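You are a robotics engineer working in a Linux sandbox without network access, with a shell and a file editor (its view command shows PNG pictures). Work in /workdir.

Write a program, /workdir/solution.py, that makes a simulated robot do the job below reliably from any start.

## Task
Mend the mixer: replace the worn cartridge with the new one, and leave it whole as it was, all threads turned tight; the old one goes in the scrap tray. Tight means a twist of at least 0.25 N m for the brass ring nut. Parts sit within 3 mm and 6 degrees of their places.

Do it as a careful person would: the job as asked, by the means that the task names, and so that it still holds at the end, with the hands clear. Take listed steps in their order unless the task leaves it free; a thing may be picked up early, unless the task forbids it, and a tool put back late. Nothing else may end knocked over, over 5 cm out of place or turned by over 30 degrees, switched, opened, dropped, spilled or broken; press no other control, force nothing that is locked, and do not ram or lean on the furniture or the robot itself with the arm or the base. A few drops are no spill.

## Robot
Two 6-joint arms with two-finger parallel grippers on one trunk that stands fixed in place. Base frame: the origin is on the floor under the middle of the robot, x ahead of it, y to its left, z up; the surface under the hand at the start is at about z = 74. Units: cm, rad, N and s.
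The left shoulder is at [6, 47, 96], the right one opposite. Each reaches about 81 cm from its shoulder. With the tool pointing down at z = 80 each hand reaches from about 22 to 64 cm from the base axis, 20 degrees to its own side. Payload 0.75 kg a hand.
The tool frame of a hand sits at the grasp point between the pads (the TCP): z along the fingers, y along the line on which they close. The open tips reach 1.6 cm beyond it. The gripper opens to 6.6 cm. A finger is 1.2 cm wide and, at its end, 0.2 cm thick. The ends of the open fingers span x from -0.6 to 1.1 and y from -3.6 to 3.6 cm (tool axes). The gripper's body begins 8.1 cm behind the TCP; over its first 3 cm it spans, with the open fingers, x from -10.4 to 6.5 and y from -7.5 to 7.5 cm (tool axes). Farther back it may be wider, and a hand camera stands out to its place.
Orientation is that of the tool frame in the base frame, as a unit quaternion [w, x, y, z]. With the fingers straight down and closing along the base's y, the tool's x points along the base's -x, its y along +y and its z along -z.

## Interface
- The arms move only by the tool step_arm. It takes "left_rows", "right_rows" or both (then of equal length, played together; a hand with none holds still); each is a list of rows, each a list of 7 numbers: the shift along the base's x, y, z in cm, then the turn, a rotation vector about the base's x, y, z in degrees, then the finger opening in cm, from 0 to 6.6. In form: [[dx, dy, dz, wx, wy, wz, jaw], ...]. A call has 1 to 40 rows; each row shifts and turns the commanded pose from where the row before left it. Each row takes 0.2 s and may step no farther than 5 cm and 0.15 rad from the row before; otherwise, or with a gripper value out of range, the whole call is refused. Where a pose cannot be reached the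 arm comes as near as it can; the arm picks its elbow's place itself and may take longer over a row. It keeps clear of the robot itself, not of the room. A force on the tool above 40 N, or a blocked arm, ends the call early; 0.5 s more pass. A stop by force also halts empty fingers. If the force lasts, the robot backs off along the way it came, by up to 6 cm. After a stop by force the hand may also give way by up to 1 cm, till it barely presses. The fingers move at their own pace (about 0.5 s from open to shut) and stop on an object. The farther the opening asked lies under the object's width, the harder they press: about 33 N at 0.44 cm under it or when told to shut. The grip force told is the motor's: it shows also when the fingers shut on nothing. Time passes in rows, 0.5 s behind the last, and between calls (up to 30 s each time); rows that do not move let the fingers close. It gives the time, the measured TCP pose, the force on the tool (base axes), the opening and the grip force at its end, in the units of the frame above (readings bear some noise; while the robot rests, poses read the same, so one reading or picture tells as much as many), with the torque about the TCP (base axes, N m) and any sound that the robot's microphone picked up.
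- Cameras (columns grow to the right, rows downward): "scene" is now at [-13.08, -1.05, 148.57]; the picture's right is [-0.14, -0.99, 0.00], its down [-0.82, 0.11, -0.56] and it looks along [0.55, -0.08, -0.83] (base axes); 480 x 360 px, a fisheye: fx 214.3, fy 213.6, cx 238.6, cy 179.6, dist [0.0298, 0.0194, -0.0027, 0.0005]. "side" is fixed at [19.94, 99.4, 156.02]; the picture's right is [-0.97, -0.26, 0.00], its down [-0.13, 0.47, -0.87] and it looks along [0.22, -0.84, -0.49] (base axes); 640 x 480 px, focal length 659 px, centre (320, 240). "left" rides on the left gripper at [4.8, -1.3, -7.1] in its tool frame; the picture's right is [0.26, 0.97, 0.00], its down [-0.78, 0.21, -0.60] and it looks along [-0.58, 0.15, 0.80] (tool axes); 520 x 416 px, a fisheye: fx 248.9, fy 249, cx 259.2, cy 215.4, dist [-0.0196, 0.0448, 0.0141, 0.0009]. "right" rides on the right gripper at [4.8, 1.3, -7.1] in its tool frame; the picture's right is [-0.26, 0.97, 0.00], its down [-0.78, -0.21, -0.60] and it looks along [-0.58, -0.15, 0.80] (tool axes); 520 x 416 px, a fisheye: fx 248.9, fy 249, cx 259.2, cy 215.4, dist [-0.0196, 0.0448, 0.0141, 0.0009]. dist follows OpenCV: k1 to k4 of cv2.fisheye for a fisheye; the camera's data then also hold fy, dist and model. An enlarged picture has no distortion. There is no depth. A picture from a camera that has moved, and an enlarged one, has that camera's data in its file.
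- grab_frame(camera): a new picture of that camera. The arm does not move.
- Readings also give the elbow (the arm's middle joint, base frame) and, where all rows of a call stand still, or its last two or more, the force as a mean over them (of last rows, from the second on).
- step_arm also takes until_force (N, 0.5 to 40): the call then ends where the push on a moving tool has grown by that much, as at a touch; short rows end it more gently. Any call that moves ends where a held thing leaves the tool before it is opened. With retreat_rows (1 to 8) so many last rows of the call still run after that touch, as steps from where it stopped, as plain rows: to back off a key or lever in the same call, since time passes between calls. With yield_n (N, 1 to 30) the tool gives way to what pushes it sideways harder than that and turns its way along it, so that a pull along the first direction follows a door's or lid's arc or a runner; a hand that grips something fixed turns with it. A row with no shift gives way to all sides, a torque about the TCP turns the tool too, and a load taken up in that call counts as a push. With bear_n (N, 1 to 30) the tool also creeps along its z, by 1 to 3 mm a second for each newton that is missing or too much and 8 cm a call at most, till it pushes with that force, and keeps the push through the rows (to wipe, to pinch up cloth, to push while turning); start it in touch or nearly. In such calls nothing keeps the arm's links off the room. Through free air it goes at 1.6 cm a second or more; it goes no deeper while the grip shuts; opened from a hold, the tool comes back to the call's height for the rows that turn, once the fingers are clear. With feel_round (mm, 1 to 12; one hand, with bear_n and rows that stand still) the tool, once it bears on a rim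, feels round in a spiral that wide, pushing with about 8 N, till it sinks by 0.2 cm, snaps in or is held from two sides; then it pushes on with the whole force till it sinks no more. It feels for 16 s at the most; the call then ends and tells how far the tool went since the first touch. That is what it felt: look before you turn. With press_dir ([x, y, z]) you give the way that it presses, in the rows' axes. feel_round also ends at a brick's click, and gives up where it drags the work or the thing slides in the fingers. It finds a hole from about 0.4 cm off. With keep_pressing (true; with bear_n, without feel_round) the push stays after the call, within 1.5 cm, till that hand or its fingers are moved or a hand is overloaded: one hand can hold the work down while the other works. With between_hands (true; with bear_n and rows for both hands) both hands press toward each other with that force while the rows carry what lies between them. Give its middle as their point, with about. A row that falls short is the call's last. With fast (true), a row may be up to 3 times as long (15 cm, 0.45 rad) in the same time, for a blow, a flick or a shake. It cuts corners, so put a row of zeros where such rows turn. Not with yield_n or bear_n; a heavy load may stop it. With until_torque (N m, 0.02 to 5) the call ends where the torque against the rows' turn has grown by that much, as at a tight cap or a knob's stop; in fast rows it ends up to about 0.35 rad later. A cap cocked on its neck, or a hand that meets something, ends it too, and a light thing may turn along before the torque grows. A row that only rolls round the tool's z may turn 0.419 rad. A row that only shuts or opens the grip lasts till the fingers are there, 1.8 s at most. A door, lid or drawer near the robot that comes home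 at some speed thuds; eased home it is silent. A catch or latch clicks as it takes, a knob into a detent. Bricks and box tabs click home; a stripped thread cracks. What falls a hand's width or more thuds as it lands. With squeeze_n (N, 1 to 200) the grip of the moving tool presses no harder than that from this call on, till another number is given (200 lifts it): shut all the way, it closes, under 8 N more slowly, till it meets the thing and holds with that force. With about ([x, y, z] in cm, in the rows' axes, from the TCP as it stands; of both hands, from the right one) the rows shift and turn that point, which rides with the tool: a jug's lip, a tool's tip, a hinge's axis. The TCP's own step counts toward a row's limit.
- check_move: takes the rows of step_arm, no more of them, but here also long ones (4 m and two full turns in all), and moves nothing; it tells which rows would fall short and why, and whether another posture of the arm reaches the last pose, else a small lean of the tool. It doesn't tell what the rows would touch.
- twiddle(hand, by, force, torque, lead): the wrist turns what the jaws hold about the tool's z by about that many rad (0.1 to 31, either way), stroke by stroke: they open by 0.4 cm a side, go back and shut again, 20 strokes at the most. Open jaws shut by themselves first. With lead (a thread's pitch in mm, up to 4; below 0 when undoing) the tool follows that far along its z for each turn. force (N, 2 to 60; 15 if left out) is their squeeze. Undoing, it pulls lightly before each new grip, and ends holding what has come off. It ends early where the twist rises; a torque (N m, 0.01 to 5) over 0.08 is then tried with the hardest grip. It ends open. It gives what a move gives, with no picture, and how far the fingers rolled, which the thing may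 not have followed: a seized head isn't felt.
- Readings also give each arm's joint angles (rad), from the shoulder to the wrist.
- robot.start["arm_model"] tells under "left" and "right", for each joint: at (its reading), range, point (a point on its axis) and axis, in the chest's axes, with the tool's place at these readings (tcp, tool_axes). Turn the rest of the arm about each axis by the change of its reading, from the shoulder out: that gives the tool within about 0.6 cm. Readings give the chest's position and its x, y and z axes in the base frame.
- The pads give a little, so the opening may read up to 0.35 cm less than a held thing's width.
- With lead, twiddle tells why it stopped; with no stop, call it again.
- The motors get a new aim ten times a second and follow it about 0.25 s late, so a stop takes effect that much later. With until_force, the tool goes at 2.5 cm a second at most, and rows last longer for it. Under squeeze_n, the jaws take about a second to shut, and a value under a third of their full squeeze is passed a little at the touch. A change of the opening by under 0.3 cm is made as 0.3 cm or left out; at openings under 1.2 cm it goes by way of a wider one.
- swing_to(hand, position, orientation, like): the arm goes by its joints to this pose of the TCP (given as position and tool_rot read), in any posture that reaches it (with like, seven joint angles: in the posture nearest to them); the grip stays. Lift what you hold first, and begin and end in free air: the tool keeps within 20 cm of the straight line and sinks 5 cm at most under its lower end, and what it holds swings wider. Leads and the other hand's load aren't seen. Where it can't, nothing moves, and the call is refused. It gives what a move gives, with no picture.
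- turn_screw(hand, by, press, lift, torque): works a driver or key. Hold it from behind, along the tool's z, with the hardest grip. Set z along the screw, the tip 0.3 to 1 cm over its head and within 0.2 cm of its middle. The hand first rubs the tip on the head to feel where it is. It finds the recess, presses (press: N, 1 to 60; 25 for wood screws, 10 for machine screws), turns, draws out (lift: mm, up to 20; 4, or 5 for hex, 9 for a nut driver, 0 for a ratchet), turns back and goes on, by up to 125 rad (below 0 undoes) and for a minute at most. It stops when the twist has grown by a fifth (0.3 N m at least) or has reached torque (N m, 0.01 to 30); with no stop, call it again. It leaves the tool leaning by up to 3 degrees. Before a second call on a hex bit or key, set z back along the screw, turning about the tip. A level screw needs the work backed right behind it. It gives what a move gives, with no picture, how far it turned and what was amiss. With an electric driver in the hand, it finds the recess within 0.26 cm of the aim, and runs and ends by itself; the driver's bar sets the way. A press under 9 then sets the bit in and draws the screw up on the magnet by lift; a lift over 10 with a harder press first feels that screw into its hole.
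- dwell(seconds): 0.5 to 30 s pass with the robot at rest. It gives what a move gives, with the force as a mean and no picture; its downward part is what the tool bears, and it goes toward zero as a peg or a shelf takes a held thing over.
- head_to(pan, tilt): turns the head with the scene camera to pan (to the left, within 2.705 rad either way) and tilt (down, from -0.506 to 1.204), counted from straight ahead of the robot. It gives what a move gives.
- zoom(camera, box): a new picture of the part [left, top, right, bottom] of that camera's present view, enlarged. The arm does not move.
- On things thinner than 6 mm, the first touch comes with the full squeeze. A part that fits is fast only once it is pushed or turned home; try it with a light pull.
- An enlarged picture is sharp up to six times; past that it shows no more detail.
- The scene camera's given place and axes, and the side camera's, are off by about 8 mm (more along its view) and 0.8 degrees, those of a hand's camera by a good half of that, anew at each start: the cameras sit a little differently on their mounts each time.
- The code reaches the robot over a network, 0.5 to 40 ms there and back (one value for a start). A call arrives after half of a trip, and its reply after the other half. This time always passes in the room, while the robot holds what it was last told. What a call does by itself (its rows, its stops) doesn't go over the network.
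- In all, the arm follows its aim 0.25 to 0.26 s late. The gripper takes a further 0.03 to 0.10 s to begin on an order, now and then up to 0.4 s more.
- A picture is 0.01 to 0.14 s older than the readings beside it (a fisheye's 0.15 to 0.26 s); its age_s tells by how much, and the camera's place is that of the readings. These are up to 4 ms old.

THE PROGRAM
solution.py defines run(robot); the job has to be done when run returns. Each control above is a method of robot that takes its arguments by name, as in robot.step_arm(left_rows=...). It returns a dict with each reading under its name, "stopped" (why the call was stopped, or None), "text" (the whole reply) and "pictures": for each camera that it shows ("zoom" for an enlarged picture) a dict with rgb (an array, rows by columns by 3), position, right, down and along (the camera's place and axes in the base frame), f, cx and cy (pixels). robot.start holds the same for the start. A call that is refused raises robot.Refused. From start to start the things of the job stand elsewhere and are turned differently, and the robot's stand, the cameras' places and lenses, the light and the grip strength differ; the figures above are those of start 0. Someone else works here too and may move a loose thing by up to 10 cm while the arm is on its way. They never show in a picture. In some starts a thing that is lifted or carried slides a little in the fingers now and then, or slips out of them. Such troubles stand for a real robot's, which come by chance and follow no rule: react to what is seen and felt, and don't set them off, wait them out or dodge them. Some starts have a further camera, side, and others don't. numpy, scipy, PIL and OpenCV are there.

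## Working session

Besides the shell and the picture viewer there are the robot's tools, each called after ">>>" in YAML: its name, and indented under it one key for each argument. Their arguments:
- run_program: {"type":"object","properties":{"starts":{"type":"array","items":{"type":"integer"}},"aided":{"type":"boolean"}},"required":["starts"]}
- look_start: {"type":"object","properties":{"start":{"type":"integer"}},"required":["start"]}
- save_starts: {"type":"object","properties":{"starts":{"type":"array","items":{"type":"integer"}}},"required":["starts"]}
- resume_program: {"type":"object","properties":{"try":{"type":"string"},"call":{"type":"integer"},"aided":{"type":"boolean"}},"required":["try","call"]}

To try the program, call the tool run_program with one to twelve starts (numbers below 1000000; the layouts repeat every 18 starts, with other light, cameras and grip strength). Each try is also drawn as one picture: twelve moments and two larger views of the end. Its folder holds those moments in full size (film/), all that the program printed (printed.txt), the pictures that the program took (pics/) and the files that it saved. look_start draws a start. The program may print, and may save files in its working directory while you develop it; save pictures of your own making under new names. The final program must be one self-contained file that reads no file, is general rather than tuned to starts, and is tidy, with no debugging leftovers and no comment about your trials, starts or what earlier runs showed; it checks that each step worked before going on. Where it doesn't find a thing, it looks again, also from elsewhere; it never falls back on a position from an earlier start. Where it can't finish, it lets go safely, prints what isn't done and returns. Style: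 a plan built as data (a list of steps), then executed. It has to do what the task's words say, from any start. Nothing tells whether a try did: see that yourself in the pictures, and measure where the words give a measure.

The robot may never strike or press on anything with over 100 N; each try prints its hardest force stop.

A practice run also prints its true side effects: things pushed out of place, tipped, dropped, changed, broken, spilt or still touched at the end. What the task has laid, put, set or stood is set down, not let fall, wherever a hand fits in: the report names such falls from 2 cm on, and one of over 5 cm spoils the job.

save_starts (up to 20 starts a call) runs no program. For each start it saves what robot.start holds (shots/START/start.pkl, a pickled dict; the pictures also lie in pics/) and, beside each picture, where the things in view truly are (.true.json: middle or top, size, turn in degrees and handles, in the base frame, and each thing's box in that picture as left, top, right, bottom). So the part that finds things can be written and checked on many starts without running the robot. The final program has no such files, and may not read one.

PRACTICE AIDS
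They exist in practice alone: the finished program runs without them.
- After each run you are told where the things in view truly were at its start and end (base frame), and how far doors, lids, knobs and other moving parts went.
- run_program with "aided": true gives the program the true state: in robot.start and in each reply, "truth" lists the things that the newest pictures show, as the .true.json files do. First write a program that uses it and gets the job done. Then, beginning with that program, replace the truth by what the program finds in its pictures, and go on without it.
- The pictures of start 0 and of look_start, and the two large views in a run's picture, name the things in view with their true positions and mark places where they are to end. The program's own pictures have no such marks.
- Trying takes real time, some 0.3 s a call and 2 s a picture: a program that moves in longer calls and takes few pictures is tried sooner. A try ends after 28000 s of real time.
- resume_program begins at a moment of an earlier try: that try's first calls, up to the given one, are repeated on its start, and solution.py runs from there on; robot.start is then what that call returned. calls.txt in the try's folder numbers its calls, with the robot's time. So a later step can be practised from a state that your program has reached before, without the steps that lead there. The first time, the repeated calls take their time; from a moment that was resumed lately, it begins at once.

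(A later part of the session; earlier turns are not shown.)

```bash
cd /workdir && ls && wc -l src/*.py && cat build.sh && ls runs | tail -30
```

```text
__pycache__
build.sh
dev
mont.py
pics
runs
shots
solution.py
src
start0
  120 src/a_math.py
  249 src/b_vision.py
  168 src/c_shapes.py
  117 src/cc_find.py
  341 src/d_arm.py
  143 src/e_bench.py
  446 src/f_job.py
 1584 total
#!/bin/bash
cd /workdir; cat src/*.py "$@" > solution.py; python3 -m py_compile solution.py
033_start6
033_start7
033_start8
033_start9
034_start30
034_start31
034_start32
034_start33
034_start34
034_start35
035_start14
036_start0
036_start1
036_start10
036_start3
036_start7
036_start9
037_start3
038_start0
038_start1
038_start10
038_start11
038_start2
038_start3
038_start4
038_start5
038_start6
038_start7
038_start8
038_start9
```

```bash
cd /workdir && cat src/a_math.py src/b_vision.py src/c_shapes.py
```

```text
from dataclasses import dataclass, replace

import cv2
import numpy as np
from scipy.spatial.transform import Rotation

inv, norm = np.linalg.inv, np.linalg.norm
UP = np.array([0.0, 0.0, 1.0])
RNG = np.random.default_rng(0)


class Trouble(Exception):
    """A step did not work."""


class Lost(Trouble):
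    """A part has slipped out of the fingers."""

    def __init__(self, part):
        super().__init__("the %s slipped out of the hand" % part.name)
        self.part = part


# ---------------------------------------------------------------- geometry

def unit(v):
    return v / (norm(v, axis=-1, keepdims=True) + 1e-12)


def frame(rot=np.eye(3), at=(0, 0, 0)):
    pose = np.eye(4)
    pose[:3, :3], pose[:3, 3] = rot, at
    return pose


def turn(vector):
    return Rotation.from_rotvec(vector).as_matrix()


def turn_of(rot):
    return Rotation.from_matrix(rot).as_rotvec()


def twist(step):
    return frame(turn(step[3:]), step[:3])


def untwist(pose):
    return np.r_[pose[:3, 3], turn_of(pose[:3, :3])]


def shift(x=0.0, y=0.0, z=0.0):
    return frame(at=(x, y, z))


def spin(degrees):
    return frame(turn(UP * np.radians(degrees)))


def apply(pose, points):
    return np.asarray(points, float) @ pose[:3, :3].T + pose[:3, 3]


def adjoint(pose):
    rot, both = pose[:3, :3], np.zeros((6, 6))
    both[:3, :3] = both[3:, 3:] = rot
    both[:3, 3:] = np.cross(pose[:3, 3], rot.T).T
    return both


def spread(cm, degrees):
    """Covariance of a pose from its deviations along and about three axes."""
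    return np.diag(np.r_[np.ones(3) * cm, np.radians(np.ones(3) * degrees)] ** 2)


def carry(cov, pose):
    return adjoint(pose) @ cov @ adjoint(pose).T


def squared_up(axes):
    u, _, v = np.linalg.svd(np.array(axes, float).T)
    return u @ v


def heading(pose):
    return np.degrees(np.arctan2(pose[..., 1, 0], pose[..., 0, 0]))


def lean(pose):
    return np.degrees(np.arccos(np.clip(pose[2, 2], -1, 1)))


def wrap(degrees, period=360):
    return (degrees + period / 2) % period - period / 2


def upright(at, yaw=0.0):
    return shift(*at) @ spin(yaw)


def pitch(degrees):
    return frame(turn([0, np.radians(degrees), 0]))


def apart(one, other):
    """The distance and the angle between two poses."""
    step = untwist(inv(one) @ other)
    return norm(step[:3]), np.degrees(norm(step[3:]))


def between(poses, cm):
    """Poses along the straight lines through the given ones, without the first."""
    for last, pose in zip(poses, poses[1:]):
        step, swing = pose[:3, 3] - last[:3, 3], turn_of(pose[:3, :3] @ last[:3, :3].T)
        count = int(max(norm(step) / cm, norm(swing) / 0.13)) + 1
        for part in np.arange(1, count + 1) / count:
            yield frame(turn(swing * part) @ last[:3, :3], last[:3, 3] + step * part)


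DOWN = frame(np.diag([-1.0, 1.0, -1.0]))     # the tool pointing down, its camera looking along x


# ---------------------------------------------------------------- pictures

class View:
    """A picture with its lens; points are in the camera's own axes."""

    def __init__(self, picture):
        self.rgb = picture["rgb"]
        self.size = np.array(self.rgb.shape[1::-1])
        self.focal = np.array([picture["f"], picture.get("fy", picture["f"])], float)
        self.centre = np.array([picture["cx"], picture["cy"]]) - 0.5
        self.dist = picture["dist"] if picture.get("model") == "fisheye" else None
        self.told = frame(squared_up([picture[k] for k in ("right", "down", "along")]), picture["position"])
        self.pose = self.told
        self.log = cv2.GaussianBlur(np.log(self.rgb.astype(np.float32) + 25), (0, 0), 0.6)
        self.rim = np.zeros(self.rgb.shape[:2], bool)
        if self.dist is not None:
            black = cv2.erode((self.rgb.max(2) < 8).astype(np.uint8), np.ones((5, 5)))
            rows, cols = np.indices(black.shape)
            black[np.hypot(cols - self.centre[0], rows - self.centre[1]) < 0.45 * self.size[0]] = 0
            self.rim = cv2.dilate(black, np.ones((15, 15))) > 0
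        self.hidden = self.rim

    def bend(self, angle):
        return angle * np.polyval(np.r_[self.dist[::-1], 1], angle * angle)

    def pixels(self, points):
        if self.dist is None:
            return self.centre + self.focal * points[..., :2] / np.maximum(points[..., 2:], 1e-2)
        off = norm(points[..., :2], axis=-1, keepdims=True) + 1e-9
        angle = np.minimum(np.arctan2(off, points[..., 2:]), 1.6)
        return self.centre + self.focal * points[..., :2] / off * self.bend(angle)

    def rays(self, pixels):
        flat = (np.asarray(pixels, float) - self.centre) / self.focal
        if self.dist is None:
            return unit(np.concatenate([flat, np.ones_like(flat[..., :1])], -1))
        off, angles = norm(flat, axis=-1, keepdims=True) + 1e-9, np.linspace(0, 1.6, 800)
        angle = np.interp(off, np.maximum.accumulate(self.bend(angles)), angles)
        return np.concatenate([flat / off * np.sin(angle), np.cos(angle)], -1)

    def project(self, points):
        return self.pixels(apply(inv(self.pose), points))

    def on_plane(self, pixels, z):
        rays, eye = self.rays(pixels) @ self.pose[:3, :3].T, self.pose[:3, 3]
        return eye + rays * (z - eye[2]) / np.minimum(rays[..., 2:], -1e-3)

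    def shows(self, pixels):
        inside = ((pixels > 2) & (pixels < self.size - 3)).all(-1)
        at = np.clip(np.round(pixels), 0, self.size - 1).astype(int)
        return inside & ~self.hidden[at[..., 1], at[..., 0]]

    def sample(self, image, pixels):
        pixels = pixels.astype(np.float32)
        return cv2.remap(image, pixels[..., 0], pixels[..., 1], cv2.INTER_LINEAR, borderMode=cv2.BORDER_REPLICATE)

    def box(self, points, least):
        """A square of the picture round these points, at least so many pixels wide."""
        pixels = self.project(points) + 0.5
        half = np.clip(np.ptp(pixels, axis=0).max() / 2, least / 2, self.size.min() / 2)
        middle = np.clip((pixels.min(0) + pixels.max(0)) / 2, half, self.size - half)
        return [int(edge) for edge in (*middle - half, *middle + half)]

    def hide_part(self, part, pose):
        for points in part.skin(0.15):
            self.hide(apply(inv(self.pose) @ pose, points), 2)

    def hide(self, points, margin):
        """Leave out the convex outline of these points (camera's axes) from now on."""
        hull = cv2.convexHull(np.clip(self.pixels(points), -3000, 3000).round().astype(np.int32))
        mask = cv2.fillConvexPoly(np.zeros(self.hidden.shape, np.uint8), hull, 1)
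        self.hidden = self.hidden | (cv2.polylines(mask, [hull], True, 1, 2 * margin) > 0)


# ---------------------------------------------------------------- fitting outlines
# A shape is a function of the eye's place. It gives its visible edges as (points, directions, kind).
# Each edge runs counter-clockwise round its inside as the eye sees it; kind tells what the inside is.

def line(a, b, count):
    a, b = np.array(a, float), np.array(b, float)
    return a + (b - a) * (np.arange(count)[:, None] + 0.5) / count, np.tile(unit(b - a), (count, 1))


def arc(radius, z, middle, half, count):
    angle = middle + half * (2 * (np.arange(count) + 0.5) / count - 1)
    cos, sin = np.cos(angle), np.sin(angle)
    return np.c_[radius * cos, radius * sin, np.full(count, z)], np.c_[-sin, cos, 0 * cos]


def flanks(a, b, radius, eye, count):
    """The two outlines of a round bar from a to b."""
    a, b = np.array(a, float), np.array(b, float)
    along = unit(b - a)
    toward = eye - a - along * ((eye - a) @ along)
    cos = min(radius / norm(toward), 1.0)
    mid, side = radius * cos * unit(toward), radius * np.sqrt(1 - cos ** 2) * np.cross(along, unit(toward))
    return [line(a + mid + side, b + mid + side, count), line(b + mid - side, a + mid - side, count)]


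def behind_bar(points, eye, a, b, radius):
    a, b = np.array(a, float), np.array(b, float)
    along, start, way = unit(b - a), points - a, eye - points
    z, dz = start @ along, way @ along + 1e-9
    start, way = start - np.outer(z, along), way - np.outer(dz, along)
    aa, bb = (way * way).sum(1) + 1e-12, (start * way).sum(1)
    disc = bb * bb - aa * ((start * start).sum(1) - radius ** 2)
    root, ends = np.sqrt(np.maximum(disc, 0)), np.sort([-z / dz, (norm(b - a) - z) / dz], axis=0)
    first = np.maximum(np.maximum((-bb - root) / aa, ends[0]), 0)
    return (disc > 0) & (np.minimum(np.minimum((root - bb) / aa, ends[1]), 1) > first)


def unhidden(edges, eye, bars):
    left = []
    for points, directions, kind in edges:
        free = np.ones(len(points), bool)
        for bar in bars:
            free &= ~behind_bar(points, eye, *bar)
        left.append((points[free], directions[free], kind))
    return left


KINDS = {"dark": (0.33, 0.33, 0.33), "light": (-0.33, -0.33, -0.33), "blue": (0.6, 0.0, -0.6),
         "red": (-0.8, 0.8, 0.0), "brass": (-0.4, -0.5, 0.9), "grey": (0.9, 0.0, -0.9)}


def edge_strength(slopes, kind):
    if kind == "any":
        return norm(slopes, axis=-1) / 1.73
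    return np.maximum(slopes @ np.array(KINDS[kind], np.float32), 0)


def pixel_rates(view, pose, points):
    """Pixels of points, and how they move with a twist of the pose."""
    pixels, rates = view.pixels(apply(pose, points)), np.empty((len(points), 2, 6))
    for k, axis in enumerate(np.eye(3) * 1e-4):
        rates[:, :, k] = view.pixels(apply(pose, points + axis)) - pixels
        rates[:, :, k + 3] = view.pixels(apply(pose, points + np.cross(axis, points))) - pixels
    return pixels, rates * 1e4


class Probe:
    """The edge strengths across a shape's outline, up to some pixels to each side."""

    def __init__(self, view, pose, shape, reach):
        edges = [edge for edge in shape(inv(pose)[:3, 3]) if len(edge[0])]
        points, directions = (np.vstack([edge[k] for edge in edges] + [np.zeros((1, 3))]) for k in (0, 1))
        kinds = np.array([kind for some, _, kind in edges for _ in some] + [""])
        pixels, rates = pixel_rates(view, pose, points)
        along = unit(np.einsum("nij,nj->ni", rates[:, :, :3], directions))
        across = np.c_[-along[:, 1], along[:, 0]]
        steps = np.arange(-reach - 1, reach + 1.01, 0.5)
        spots = pixels[:, None] + steps[:, None] * across[:, None]
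        colours = sum(view.sample(view.log, spots + k * along[:, None]) for k in range(-2, 3)) / 5
        slopes = colours[:, 2:] - colours[:, :-2]
        strength = np.zeros(slopes.shape[:2])
        for kind in set(kinds) - {""}:
            strength[kinds == kind] = edge_strength(slopes[kinds == kind], kind)
        strength *= view.shows(spots[:, 1:-1])
        seen = view.shows(pixels) & (kinds != "")
        self.pixels, self.across, self.steps = pixels[seen], across[seen], steps[1:-1]
        self.rates, self.strength = np.einsum("ni,nik->nk", across, rates)[seen], strength[seen]
        self.peaks, mid = np.zeros_like(self.strength), self.strength[:, 1:-1]
        self.peaks[:, 1:-1] = mid * (mid >= self.strength[:, :-2]) * (mid > self.strength[:, 2:])
        self.count = int(seen.sum())


def clearness(strength, level=0.04):
    return strength ** 2 / (strength ** 2 + level ** 2)


def likely_poses(view, guess, cov, shape):
    """A few poses near the guess at which many edges of the picture lie on the outline."""
    probe = Probe(view, guess, shape, 1)
    if probe.count < 8:
        return [guess]
    play = np.sqrt(np.einsum("ni,ij,nj->n", probe.rates, cov, probe.rates))
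    probe = Probe(view, guess, shape, np.clip(np.ceil(3 * np.percentile(play, 90)), 4, 70))
    values, vectors = np.linalg.eigh(cov)
    scale = vectors * np.sqrt(np.maximum(values, 0))
    rates, clear, rows = probe.rates @ scale, clearness(probe.peaks), np.arange(probe.count)
    metric = rates.T @ rates / probe.count + 1e-9 * np.eye(6)
    trials, width = np.vstack([np.zeros(6), 1.2 * RNG.normal(size=(2500, 6))]), max(0.3 * np.median(play), 1.0)
    while True:
        half = int(6 * width)
        padded, merit = np.pad(clear, ((0, 0), (half, half))), np.zeros_like(clear)
        for k in range(2 * half + 1):
            merit = np.maximum(merit, padded[:, k:k + clear.shape[1]] * np.exp(-(k - half) ** 2 / (8 * width ** 2)))
        merit[:, [0, -1]] = 0
        stride = 1.5 * np.linalg.cholesky(inv(6 * metric / width ** 2 + 4 * np.eye(6)))
        for _ in range(4):
            at = np.clip(np.round((trials @ rates.T - probe.steps[0]) * 2).astype(int), 0, clear.shape[1] - 1)
            ranked = trials[np.argsort(0.5 * (trials ** 2).sum(1) - merit[rows, at].sum(1))[:400]]
            apart, free, best = ranked @ np.linalg.cholesky(metric), np.ones(len(ranked), bool), []
            while free.any() and len(best) < 20:
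                best.append(np.argmax(free))
                free &= norm(apart - apart[best[-1]], axis=1) > width
            best = ranked[best]
            trials = np.vstack([best, np.repeat(best, 40, 0) + RNG.normal(size=(40 * len(best), 6)) @ stride.T])
        if width <= 1.0:
            return [guess @ twist(scale @ trial) for trial in best[:4]]
        width = max(width / 2, 1.0)


class Fit:
    """A shape's pose in the camera's axes, drawn to the nearest edges of the picture."""

    def __init__(self, view, pose, guess, cov, shape):
        self.pose, self.info, self.score, self.share, self.count = pose, np.zeros((6, 6)), 0.0, 0.0, 0
        self.cov = cov
        prior = inv(cov)
        for reach in (3, 2, 2, 1.5):
            probe = Probe(view, self.pose, shape, 3)
            if probe.count < 6:
                return
            merit = clearness(probe.peaks, 0.06) * np.exp(-(probe.steps / reach) ** 2)
            rows, at = np.arange(probe.count), np.clip(merit.argmax(1), 1, len(probe.steps) - 2)
            a, b, c = (probe.strength[rows, at + k] for k in (-1, 0, 1))
            offsets = probe.steps[at] + np.clip(0.25 * (a - c) / np.minimum(a - 2 * b + c, -1e-9), -0.3, 0.3)
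            clear = (merit.max(1) > 0.02) * clearness(b)
            strayed, step = untwist(inv(guess) @ self.pose), np.zeros(6)
            for _ in range(5):
                misses = offsets - probe.rates @ step
                weighted = probe.rates.T * clear / (1 + (misses / (0.3 * reach)) ** 2) ** 2 / 0.8 ** 2
                step = np.linalg.solve(weighted @ probe.rates + prior, weighted @ offsets - prior @ strayed)
            self.pose = self.pose @ twist(step)
        self.info, self.count = weighted @ probe.rates, probe.count
        self.cov = inv(self.info + prior)
        self.pixels, self.matches = probe.pixels, clear * np.exp(-0.5 * (misses / 0.6) ** 2)
        strayed = untwist(inv(guess) @ self.pose)
        self.score, self.share = self.matches.sum() - 0.5 * strayed @ prior @ strayed, self.matches.mean()


def fit(view, guess, cov, shape):
    fits = [Fit(view, pose, guess, cov, shape) for pose in likely_poses(view, guess, cov, shape)]
    return max(fits, key=lambda one: one.score)


def pinned(view, guess, cov, points, pixels, slack):
    """The guess and its covariance, given that these points show at these pixels."""
    pose = guess
    for _ in range(5):
        seen, rates = pixel_rates(view, pose, points)
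        rates = rates.reshape(-1, 6) / slack
        narrowed = inv(inv(cov) + rates.T @ rates)
        pull = rates.T @ (pixels - seen).ravel() / slack - inv(cov) @ untwist(inv(guess) @ pose)
        pose = pose @ twist(narrowed @ pull)
    return pose, narrowed


# ---------------------------------------------------------------- the things (cm)
# The mixer's axes stand on the table under its body, x along the spout. A part's axes stand at its foot.

TABLE = 74.0
BLOCK = (4.99, 7.495, 4.43)
SPOUT = ((0, 0, 6.373), (18.5, 0, 13.094))
LEVER_ARM = ((2.3, 0, 1.8), (8.6, 0, 3.2))
DOTS = np.array([[0, -0.7, 2.53], [0, 0.7, 2.53]])
LUGS = np.array([[-1.68, 0, 2.9], [1.68, 0, 2.9]])
PITCH = 0.15
THREAD = 3 * PITCH      # how far the ring nut rises till it is free
TRAY_FLOOR = 0.4
BLUE, RED, YELLOW, LIGHT = np.array([[-1, 0, 1], [1, -1.6, 0.6], [-0.3, 1.3, -1], [0.33, 0.33, 0.33]], np.float32)


def ring(radius, z, count, kind="any"):
    return *arc(radius, z, 0, np.pi, count), kind


def near_rim(radius, z, eye, count, kind="any"):
    return *arc(radius, z, np.arctan2(eye[1], eye[0]), 1.4, count), kind


def walls(radius, low, high, eye, count):
    return [(*flank, "any") for flank in flanks((0, 0, low), (0, 0, high), radius, eye, count)]


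def rim_bars(x, y, z, radius):
    corners = [(x, -y, z), (x, y, z), (-x, y, z), (-x, -y, z)]
    return [(corners[k], corners[(k + 1) % 4], radius) for k in range(4)]


def oblong(x, y, z, counts):
    return [(*line(a, b, counts[k % 2]), "any") for k, (a, b, _) in enumerate(rim_bars(x, y, z, 0))]


def post(radius, low, high):
    return (0, 0, low), (0, 0, high), radius


def mixer_edges(eye):
    a, b = np.array(SPOUT)
    return [*oblong(*BLOCK, (26, 18)), near_rim(2.911, 4.96, eye, 24, "light"), *walls(2.6, 5.5, 11, eye, 10),
            *[(*flank, "any") for flank in flanks(a + 0.19 * (b - a), a + 0.84 * (b - a), 1.091, eye, 24)],
            ring(2.6, 11.2, 48), near_rim(1.845, 11.2, eye, 16), *walls(1.845, 11.4, 13, eye, 4),
            ring(1.845, 13.2, 36), ring(1.639, 13.2, 36)]


def cartridge_edges(eye):
    edges = [near_rim(1.5, 0.1, eye, 20), *walls(1.5, 0.2, 3.3, eye, 12), ring(1.5, 3.43, 32), ring(1.418, 3.595, 32),
             near_rim(1.05, 3.595, eye, 12), *walls(1.05, 3.9, 4.8, eye, 4), ring(1.05, 4.883, 28), ring(0.95, 5.0, 28),
             *oblong(0.441, 0.441, 6.745, (7, 7))]
    edges += [edge for edge in oblong(0.46, 0.46, 5.03, (7, 7)) if (eye - edge[0][0]) @ np.cross(edge[1][0], UP) > 0]
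    for x in (1, -1):
        edges.append((*line((1.81 * x, -0.16, 3.27), (1.81 * x, 0.16, 3.27), 3), "any"))
        for y in (1, -1):
            edges += [(*line(a, b, count), "any") for a, b, count in (
                ((0.436 * x, 0.436 * y, 5.1), (0.436 * x, 0.436 * y, 6.6), 6),
                ((1.53 * x, 0.205 * y, 3.27), (1.78 * x, 0.205 * y, 3.27), 2),
                ((1.81 * x, 0.205 * y, 3.22), (1.81 * x, 0.205 * y, 2.44), 3))]
    return edges


def nut_edges(eye):
    return [ring(2.155, 1.99, 48), ring(2.215, 1.92, 48), ring(1.107, 1.99, 40), near_rim(2.19, 0, eye, 20)]


def dome_edges(eye):
    return [ring(1.132, 4.0, 50), near_rim(2.604, 3.134, eye, 30), near_rim(2.6, 0.05, eye, 20),
            *walls(2.6, 0.2, 3.0, eye, 6)]


def lever_edges(eye):
    edges = [ring(2.096, 2.3, 48), ring(1.9, 2.505, 40), near_rim(2.096, 0, eye, 20), *walls(2.096, 0.2, 2.1, eye, 5)]
    for dot, kind in zip(DOTS, ("red", "blue")):
        points, directions, _ = ring(0.297, 0, 14)
        edges.append((points + dot, directions, kind))
    return edges


def tray_edges(eye):
    edges = []
    for points, directions, _ in oblong(5.4, 4.4, 0, (20, 24)):
        far = (eye - points[0]) @ np.cross(directions[0], UP) < 0
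        edges.append((points[2:-2] + UP * (2.4 if far else 0.1), directions[2:-2], "red"))
    return edges


@dataclass(eq=False)
class Part:
    name: str
    edges: object           # its outline, as a function of the eye's place
    bars: list              # round bars that fill it
    home: float = 0.0       # height of its foot in the whole mixer
    meets: float = 0.0      # height above home at which it first meets the mixer
    play: float = 0.0       # how far off the axis it may be there
    grip: float = 0.0       # height above the foot at which the hand takes it
    width: float = 0.0      # its width there
    period: int = 0         # degrees after which it is the same again; 0 if it is round
    yaws: tuple = (0,)      # turns to try in looking for it
    patch: tuple = ()       # its colour: a tint, least and most excess over the table's, height, outer and inner radius

    def shape(self, eye):
        return unhidden(self.edges(eye), eye, self.bars)

    def skin(self, wider=0.0):
        """Points on the surface of each of its bars."""
        skins = []
        for a, b, radius in self.bars:
            a, b = np.array(a, float), np.array(b, float)
            side = unit(np.cross(b - a, [0.3, 1, 0]))
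            rim = ring(radius + wider, 0, 4 + int(4 * radius))[0][:, :2] @ [side, np.cross(unit(b - a), side)]
            skins.append((np.linspace(a, b, int(norm(b - a) / 1.8) + 2)[:, None] + rim).reshape(-1, 3))
        return skins


MIXER = Part("mixer", mixer_edges, [post(2.55, 4.5, 11.15), post(1.8, 11.15, 13.1), (*SPOUT, 1.05),
                                    *rim_bars(4.6, 7.1, 3.9, 0.4), ((0, -10, 0), (0, 10, 0), 1.0)])
NEW = Part("new cartridge", cartridge_edges, [post(1.47, 0, 3.4), post(1.0, 3.4, 4.85), post(0.5, 4.85, 6.7)],
           home=10.2, meets=3.0, play=0.09, grip=5.4, width=2.1, period=180, yaws=(0, 45), patch=(BLUE, 0.65, 3, 3.0, 1.3, -1))
WORN = replace(NEW, name="worn cartridge", patch=(BLUE, 0.12, 0.65, 3.0, 1.3, -1))
NUT = Part("ring nut", nut_edges, [post(2.13, 0, 1.88)],
           home=12.2, meets=2.6, play=0.15, grip=2.05, width=4.45, patch=(YELLOW, 0.2, 3, 1.9, 2.1, 1.2))
DOME = Part("dome cover", dome_edges, [post(2.55, -0.05, 3.0), post(1.9, 3.0, 3.6)],
            home=11.2, meets=3.0, play=0.1, grip=2.2, width=5.2, patch=(BLUE, 0.15, 0.65, 3.8, 2.1, 1.2))
LEVER = Part("lever", lever_edges, [post(2.04, 0, 2.25), (*LEVER_ARM, 0.9)],
             home=15.57, meets=1.4, play=0.08, grip=2.0, width=4.2, period=360)
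TRAY = Part("scrap tray", tray_edges, rim_bars(5.1, 4.1, 2.0, 0.25),
            period=180, yaws=(0, 45, 90, 135), patch=(RED, 0.3, 3, 1.2, 5.0, -1))


def mixer_shape(heights, doubtful=None):
    """The mixer with parts at these heights. A cartridge has play in it, so its own edges are left out."""
    bars = MIXER.bars[:3] + [(a + UP * z, b + UP * z, r) for part, z in heights.items() for a, b, r in part.bars]

    def shape(eye):
        edges = mixer_edges(eye)
        for part, z in heights.items():
            if part not in (WORN, NEW, doubtful):
                edges += [(points + UP * z, *rest) for points, *rest in part.edges(eye - UP * z)]
        return unhidden(edges, eye, bars)
    return shape


def finger_shape(gap):
    edges = []
    for side in (1, -1):
        near, far = np.array([0.861, side * gap / 2, 1.6]), np.array([-0.101, side * gap / 2, 1.6])
        outer = near + [0, side * 0.234, 0]
        out, back = np.array([0.208, side * 0.413, -1]), np.array([-0.356, side * 0.098, -1])
        for points, directions in (line(outer + 0.15 * out, outer + 2.2 * out, 14),
                                   line(far + 5 * back, far + 0.2 * back, 20),
                                   line(0.85 * far + 0.15 * near, 0.15 * far + 0.85 * near, 6)):
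            edges.append((points, -side * directions, "dark"))
    return lambda eye: edges


def finger_hulls(gap):
    wedge = np.array([[0.86, 0, 1.6], [-0.1, 0, 1.6], [0.86, 0.24, 1.6], [-0.1, 0.24, 1.6], [-3.2, 0.85, -7],
                      [1.9, 0.5, -3.4], [1.9, 2.3, -3.4], [1.9, 2.4, -7]])
    knuckle = np.array([[x, y, z] for x, z in ((1.6, -2.5), (2.6, -3.2), (3.1, -4.3), (2.8, -6.3), (0, -6.3))
                        for y in (0.5, 2.5)])
    for side in (1, -1):
        for part in (wedge, knuckle):
            part = (part + [0, gap / 2, 0]) * [1, side, 1]
            yield np.vstack([part * k + part[:, None] * (1 - k) for k in (0, 0.25, 0.5)]).reshape(-1, 3)
```

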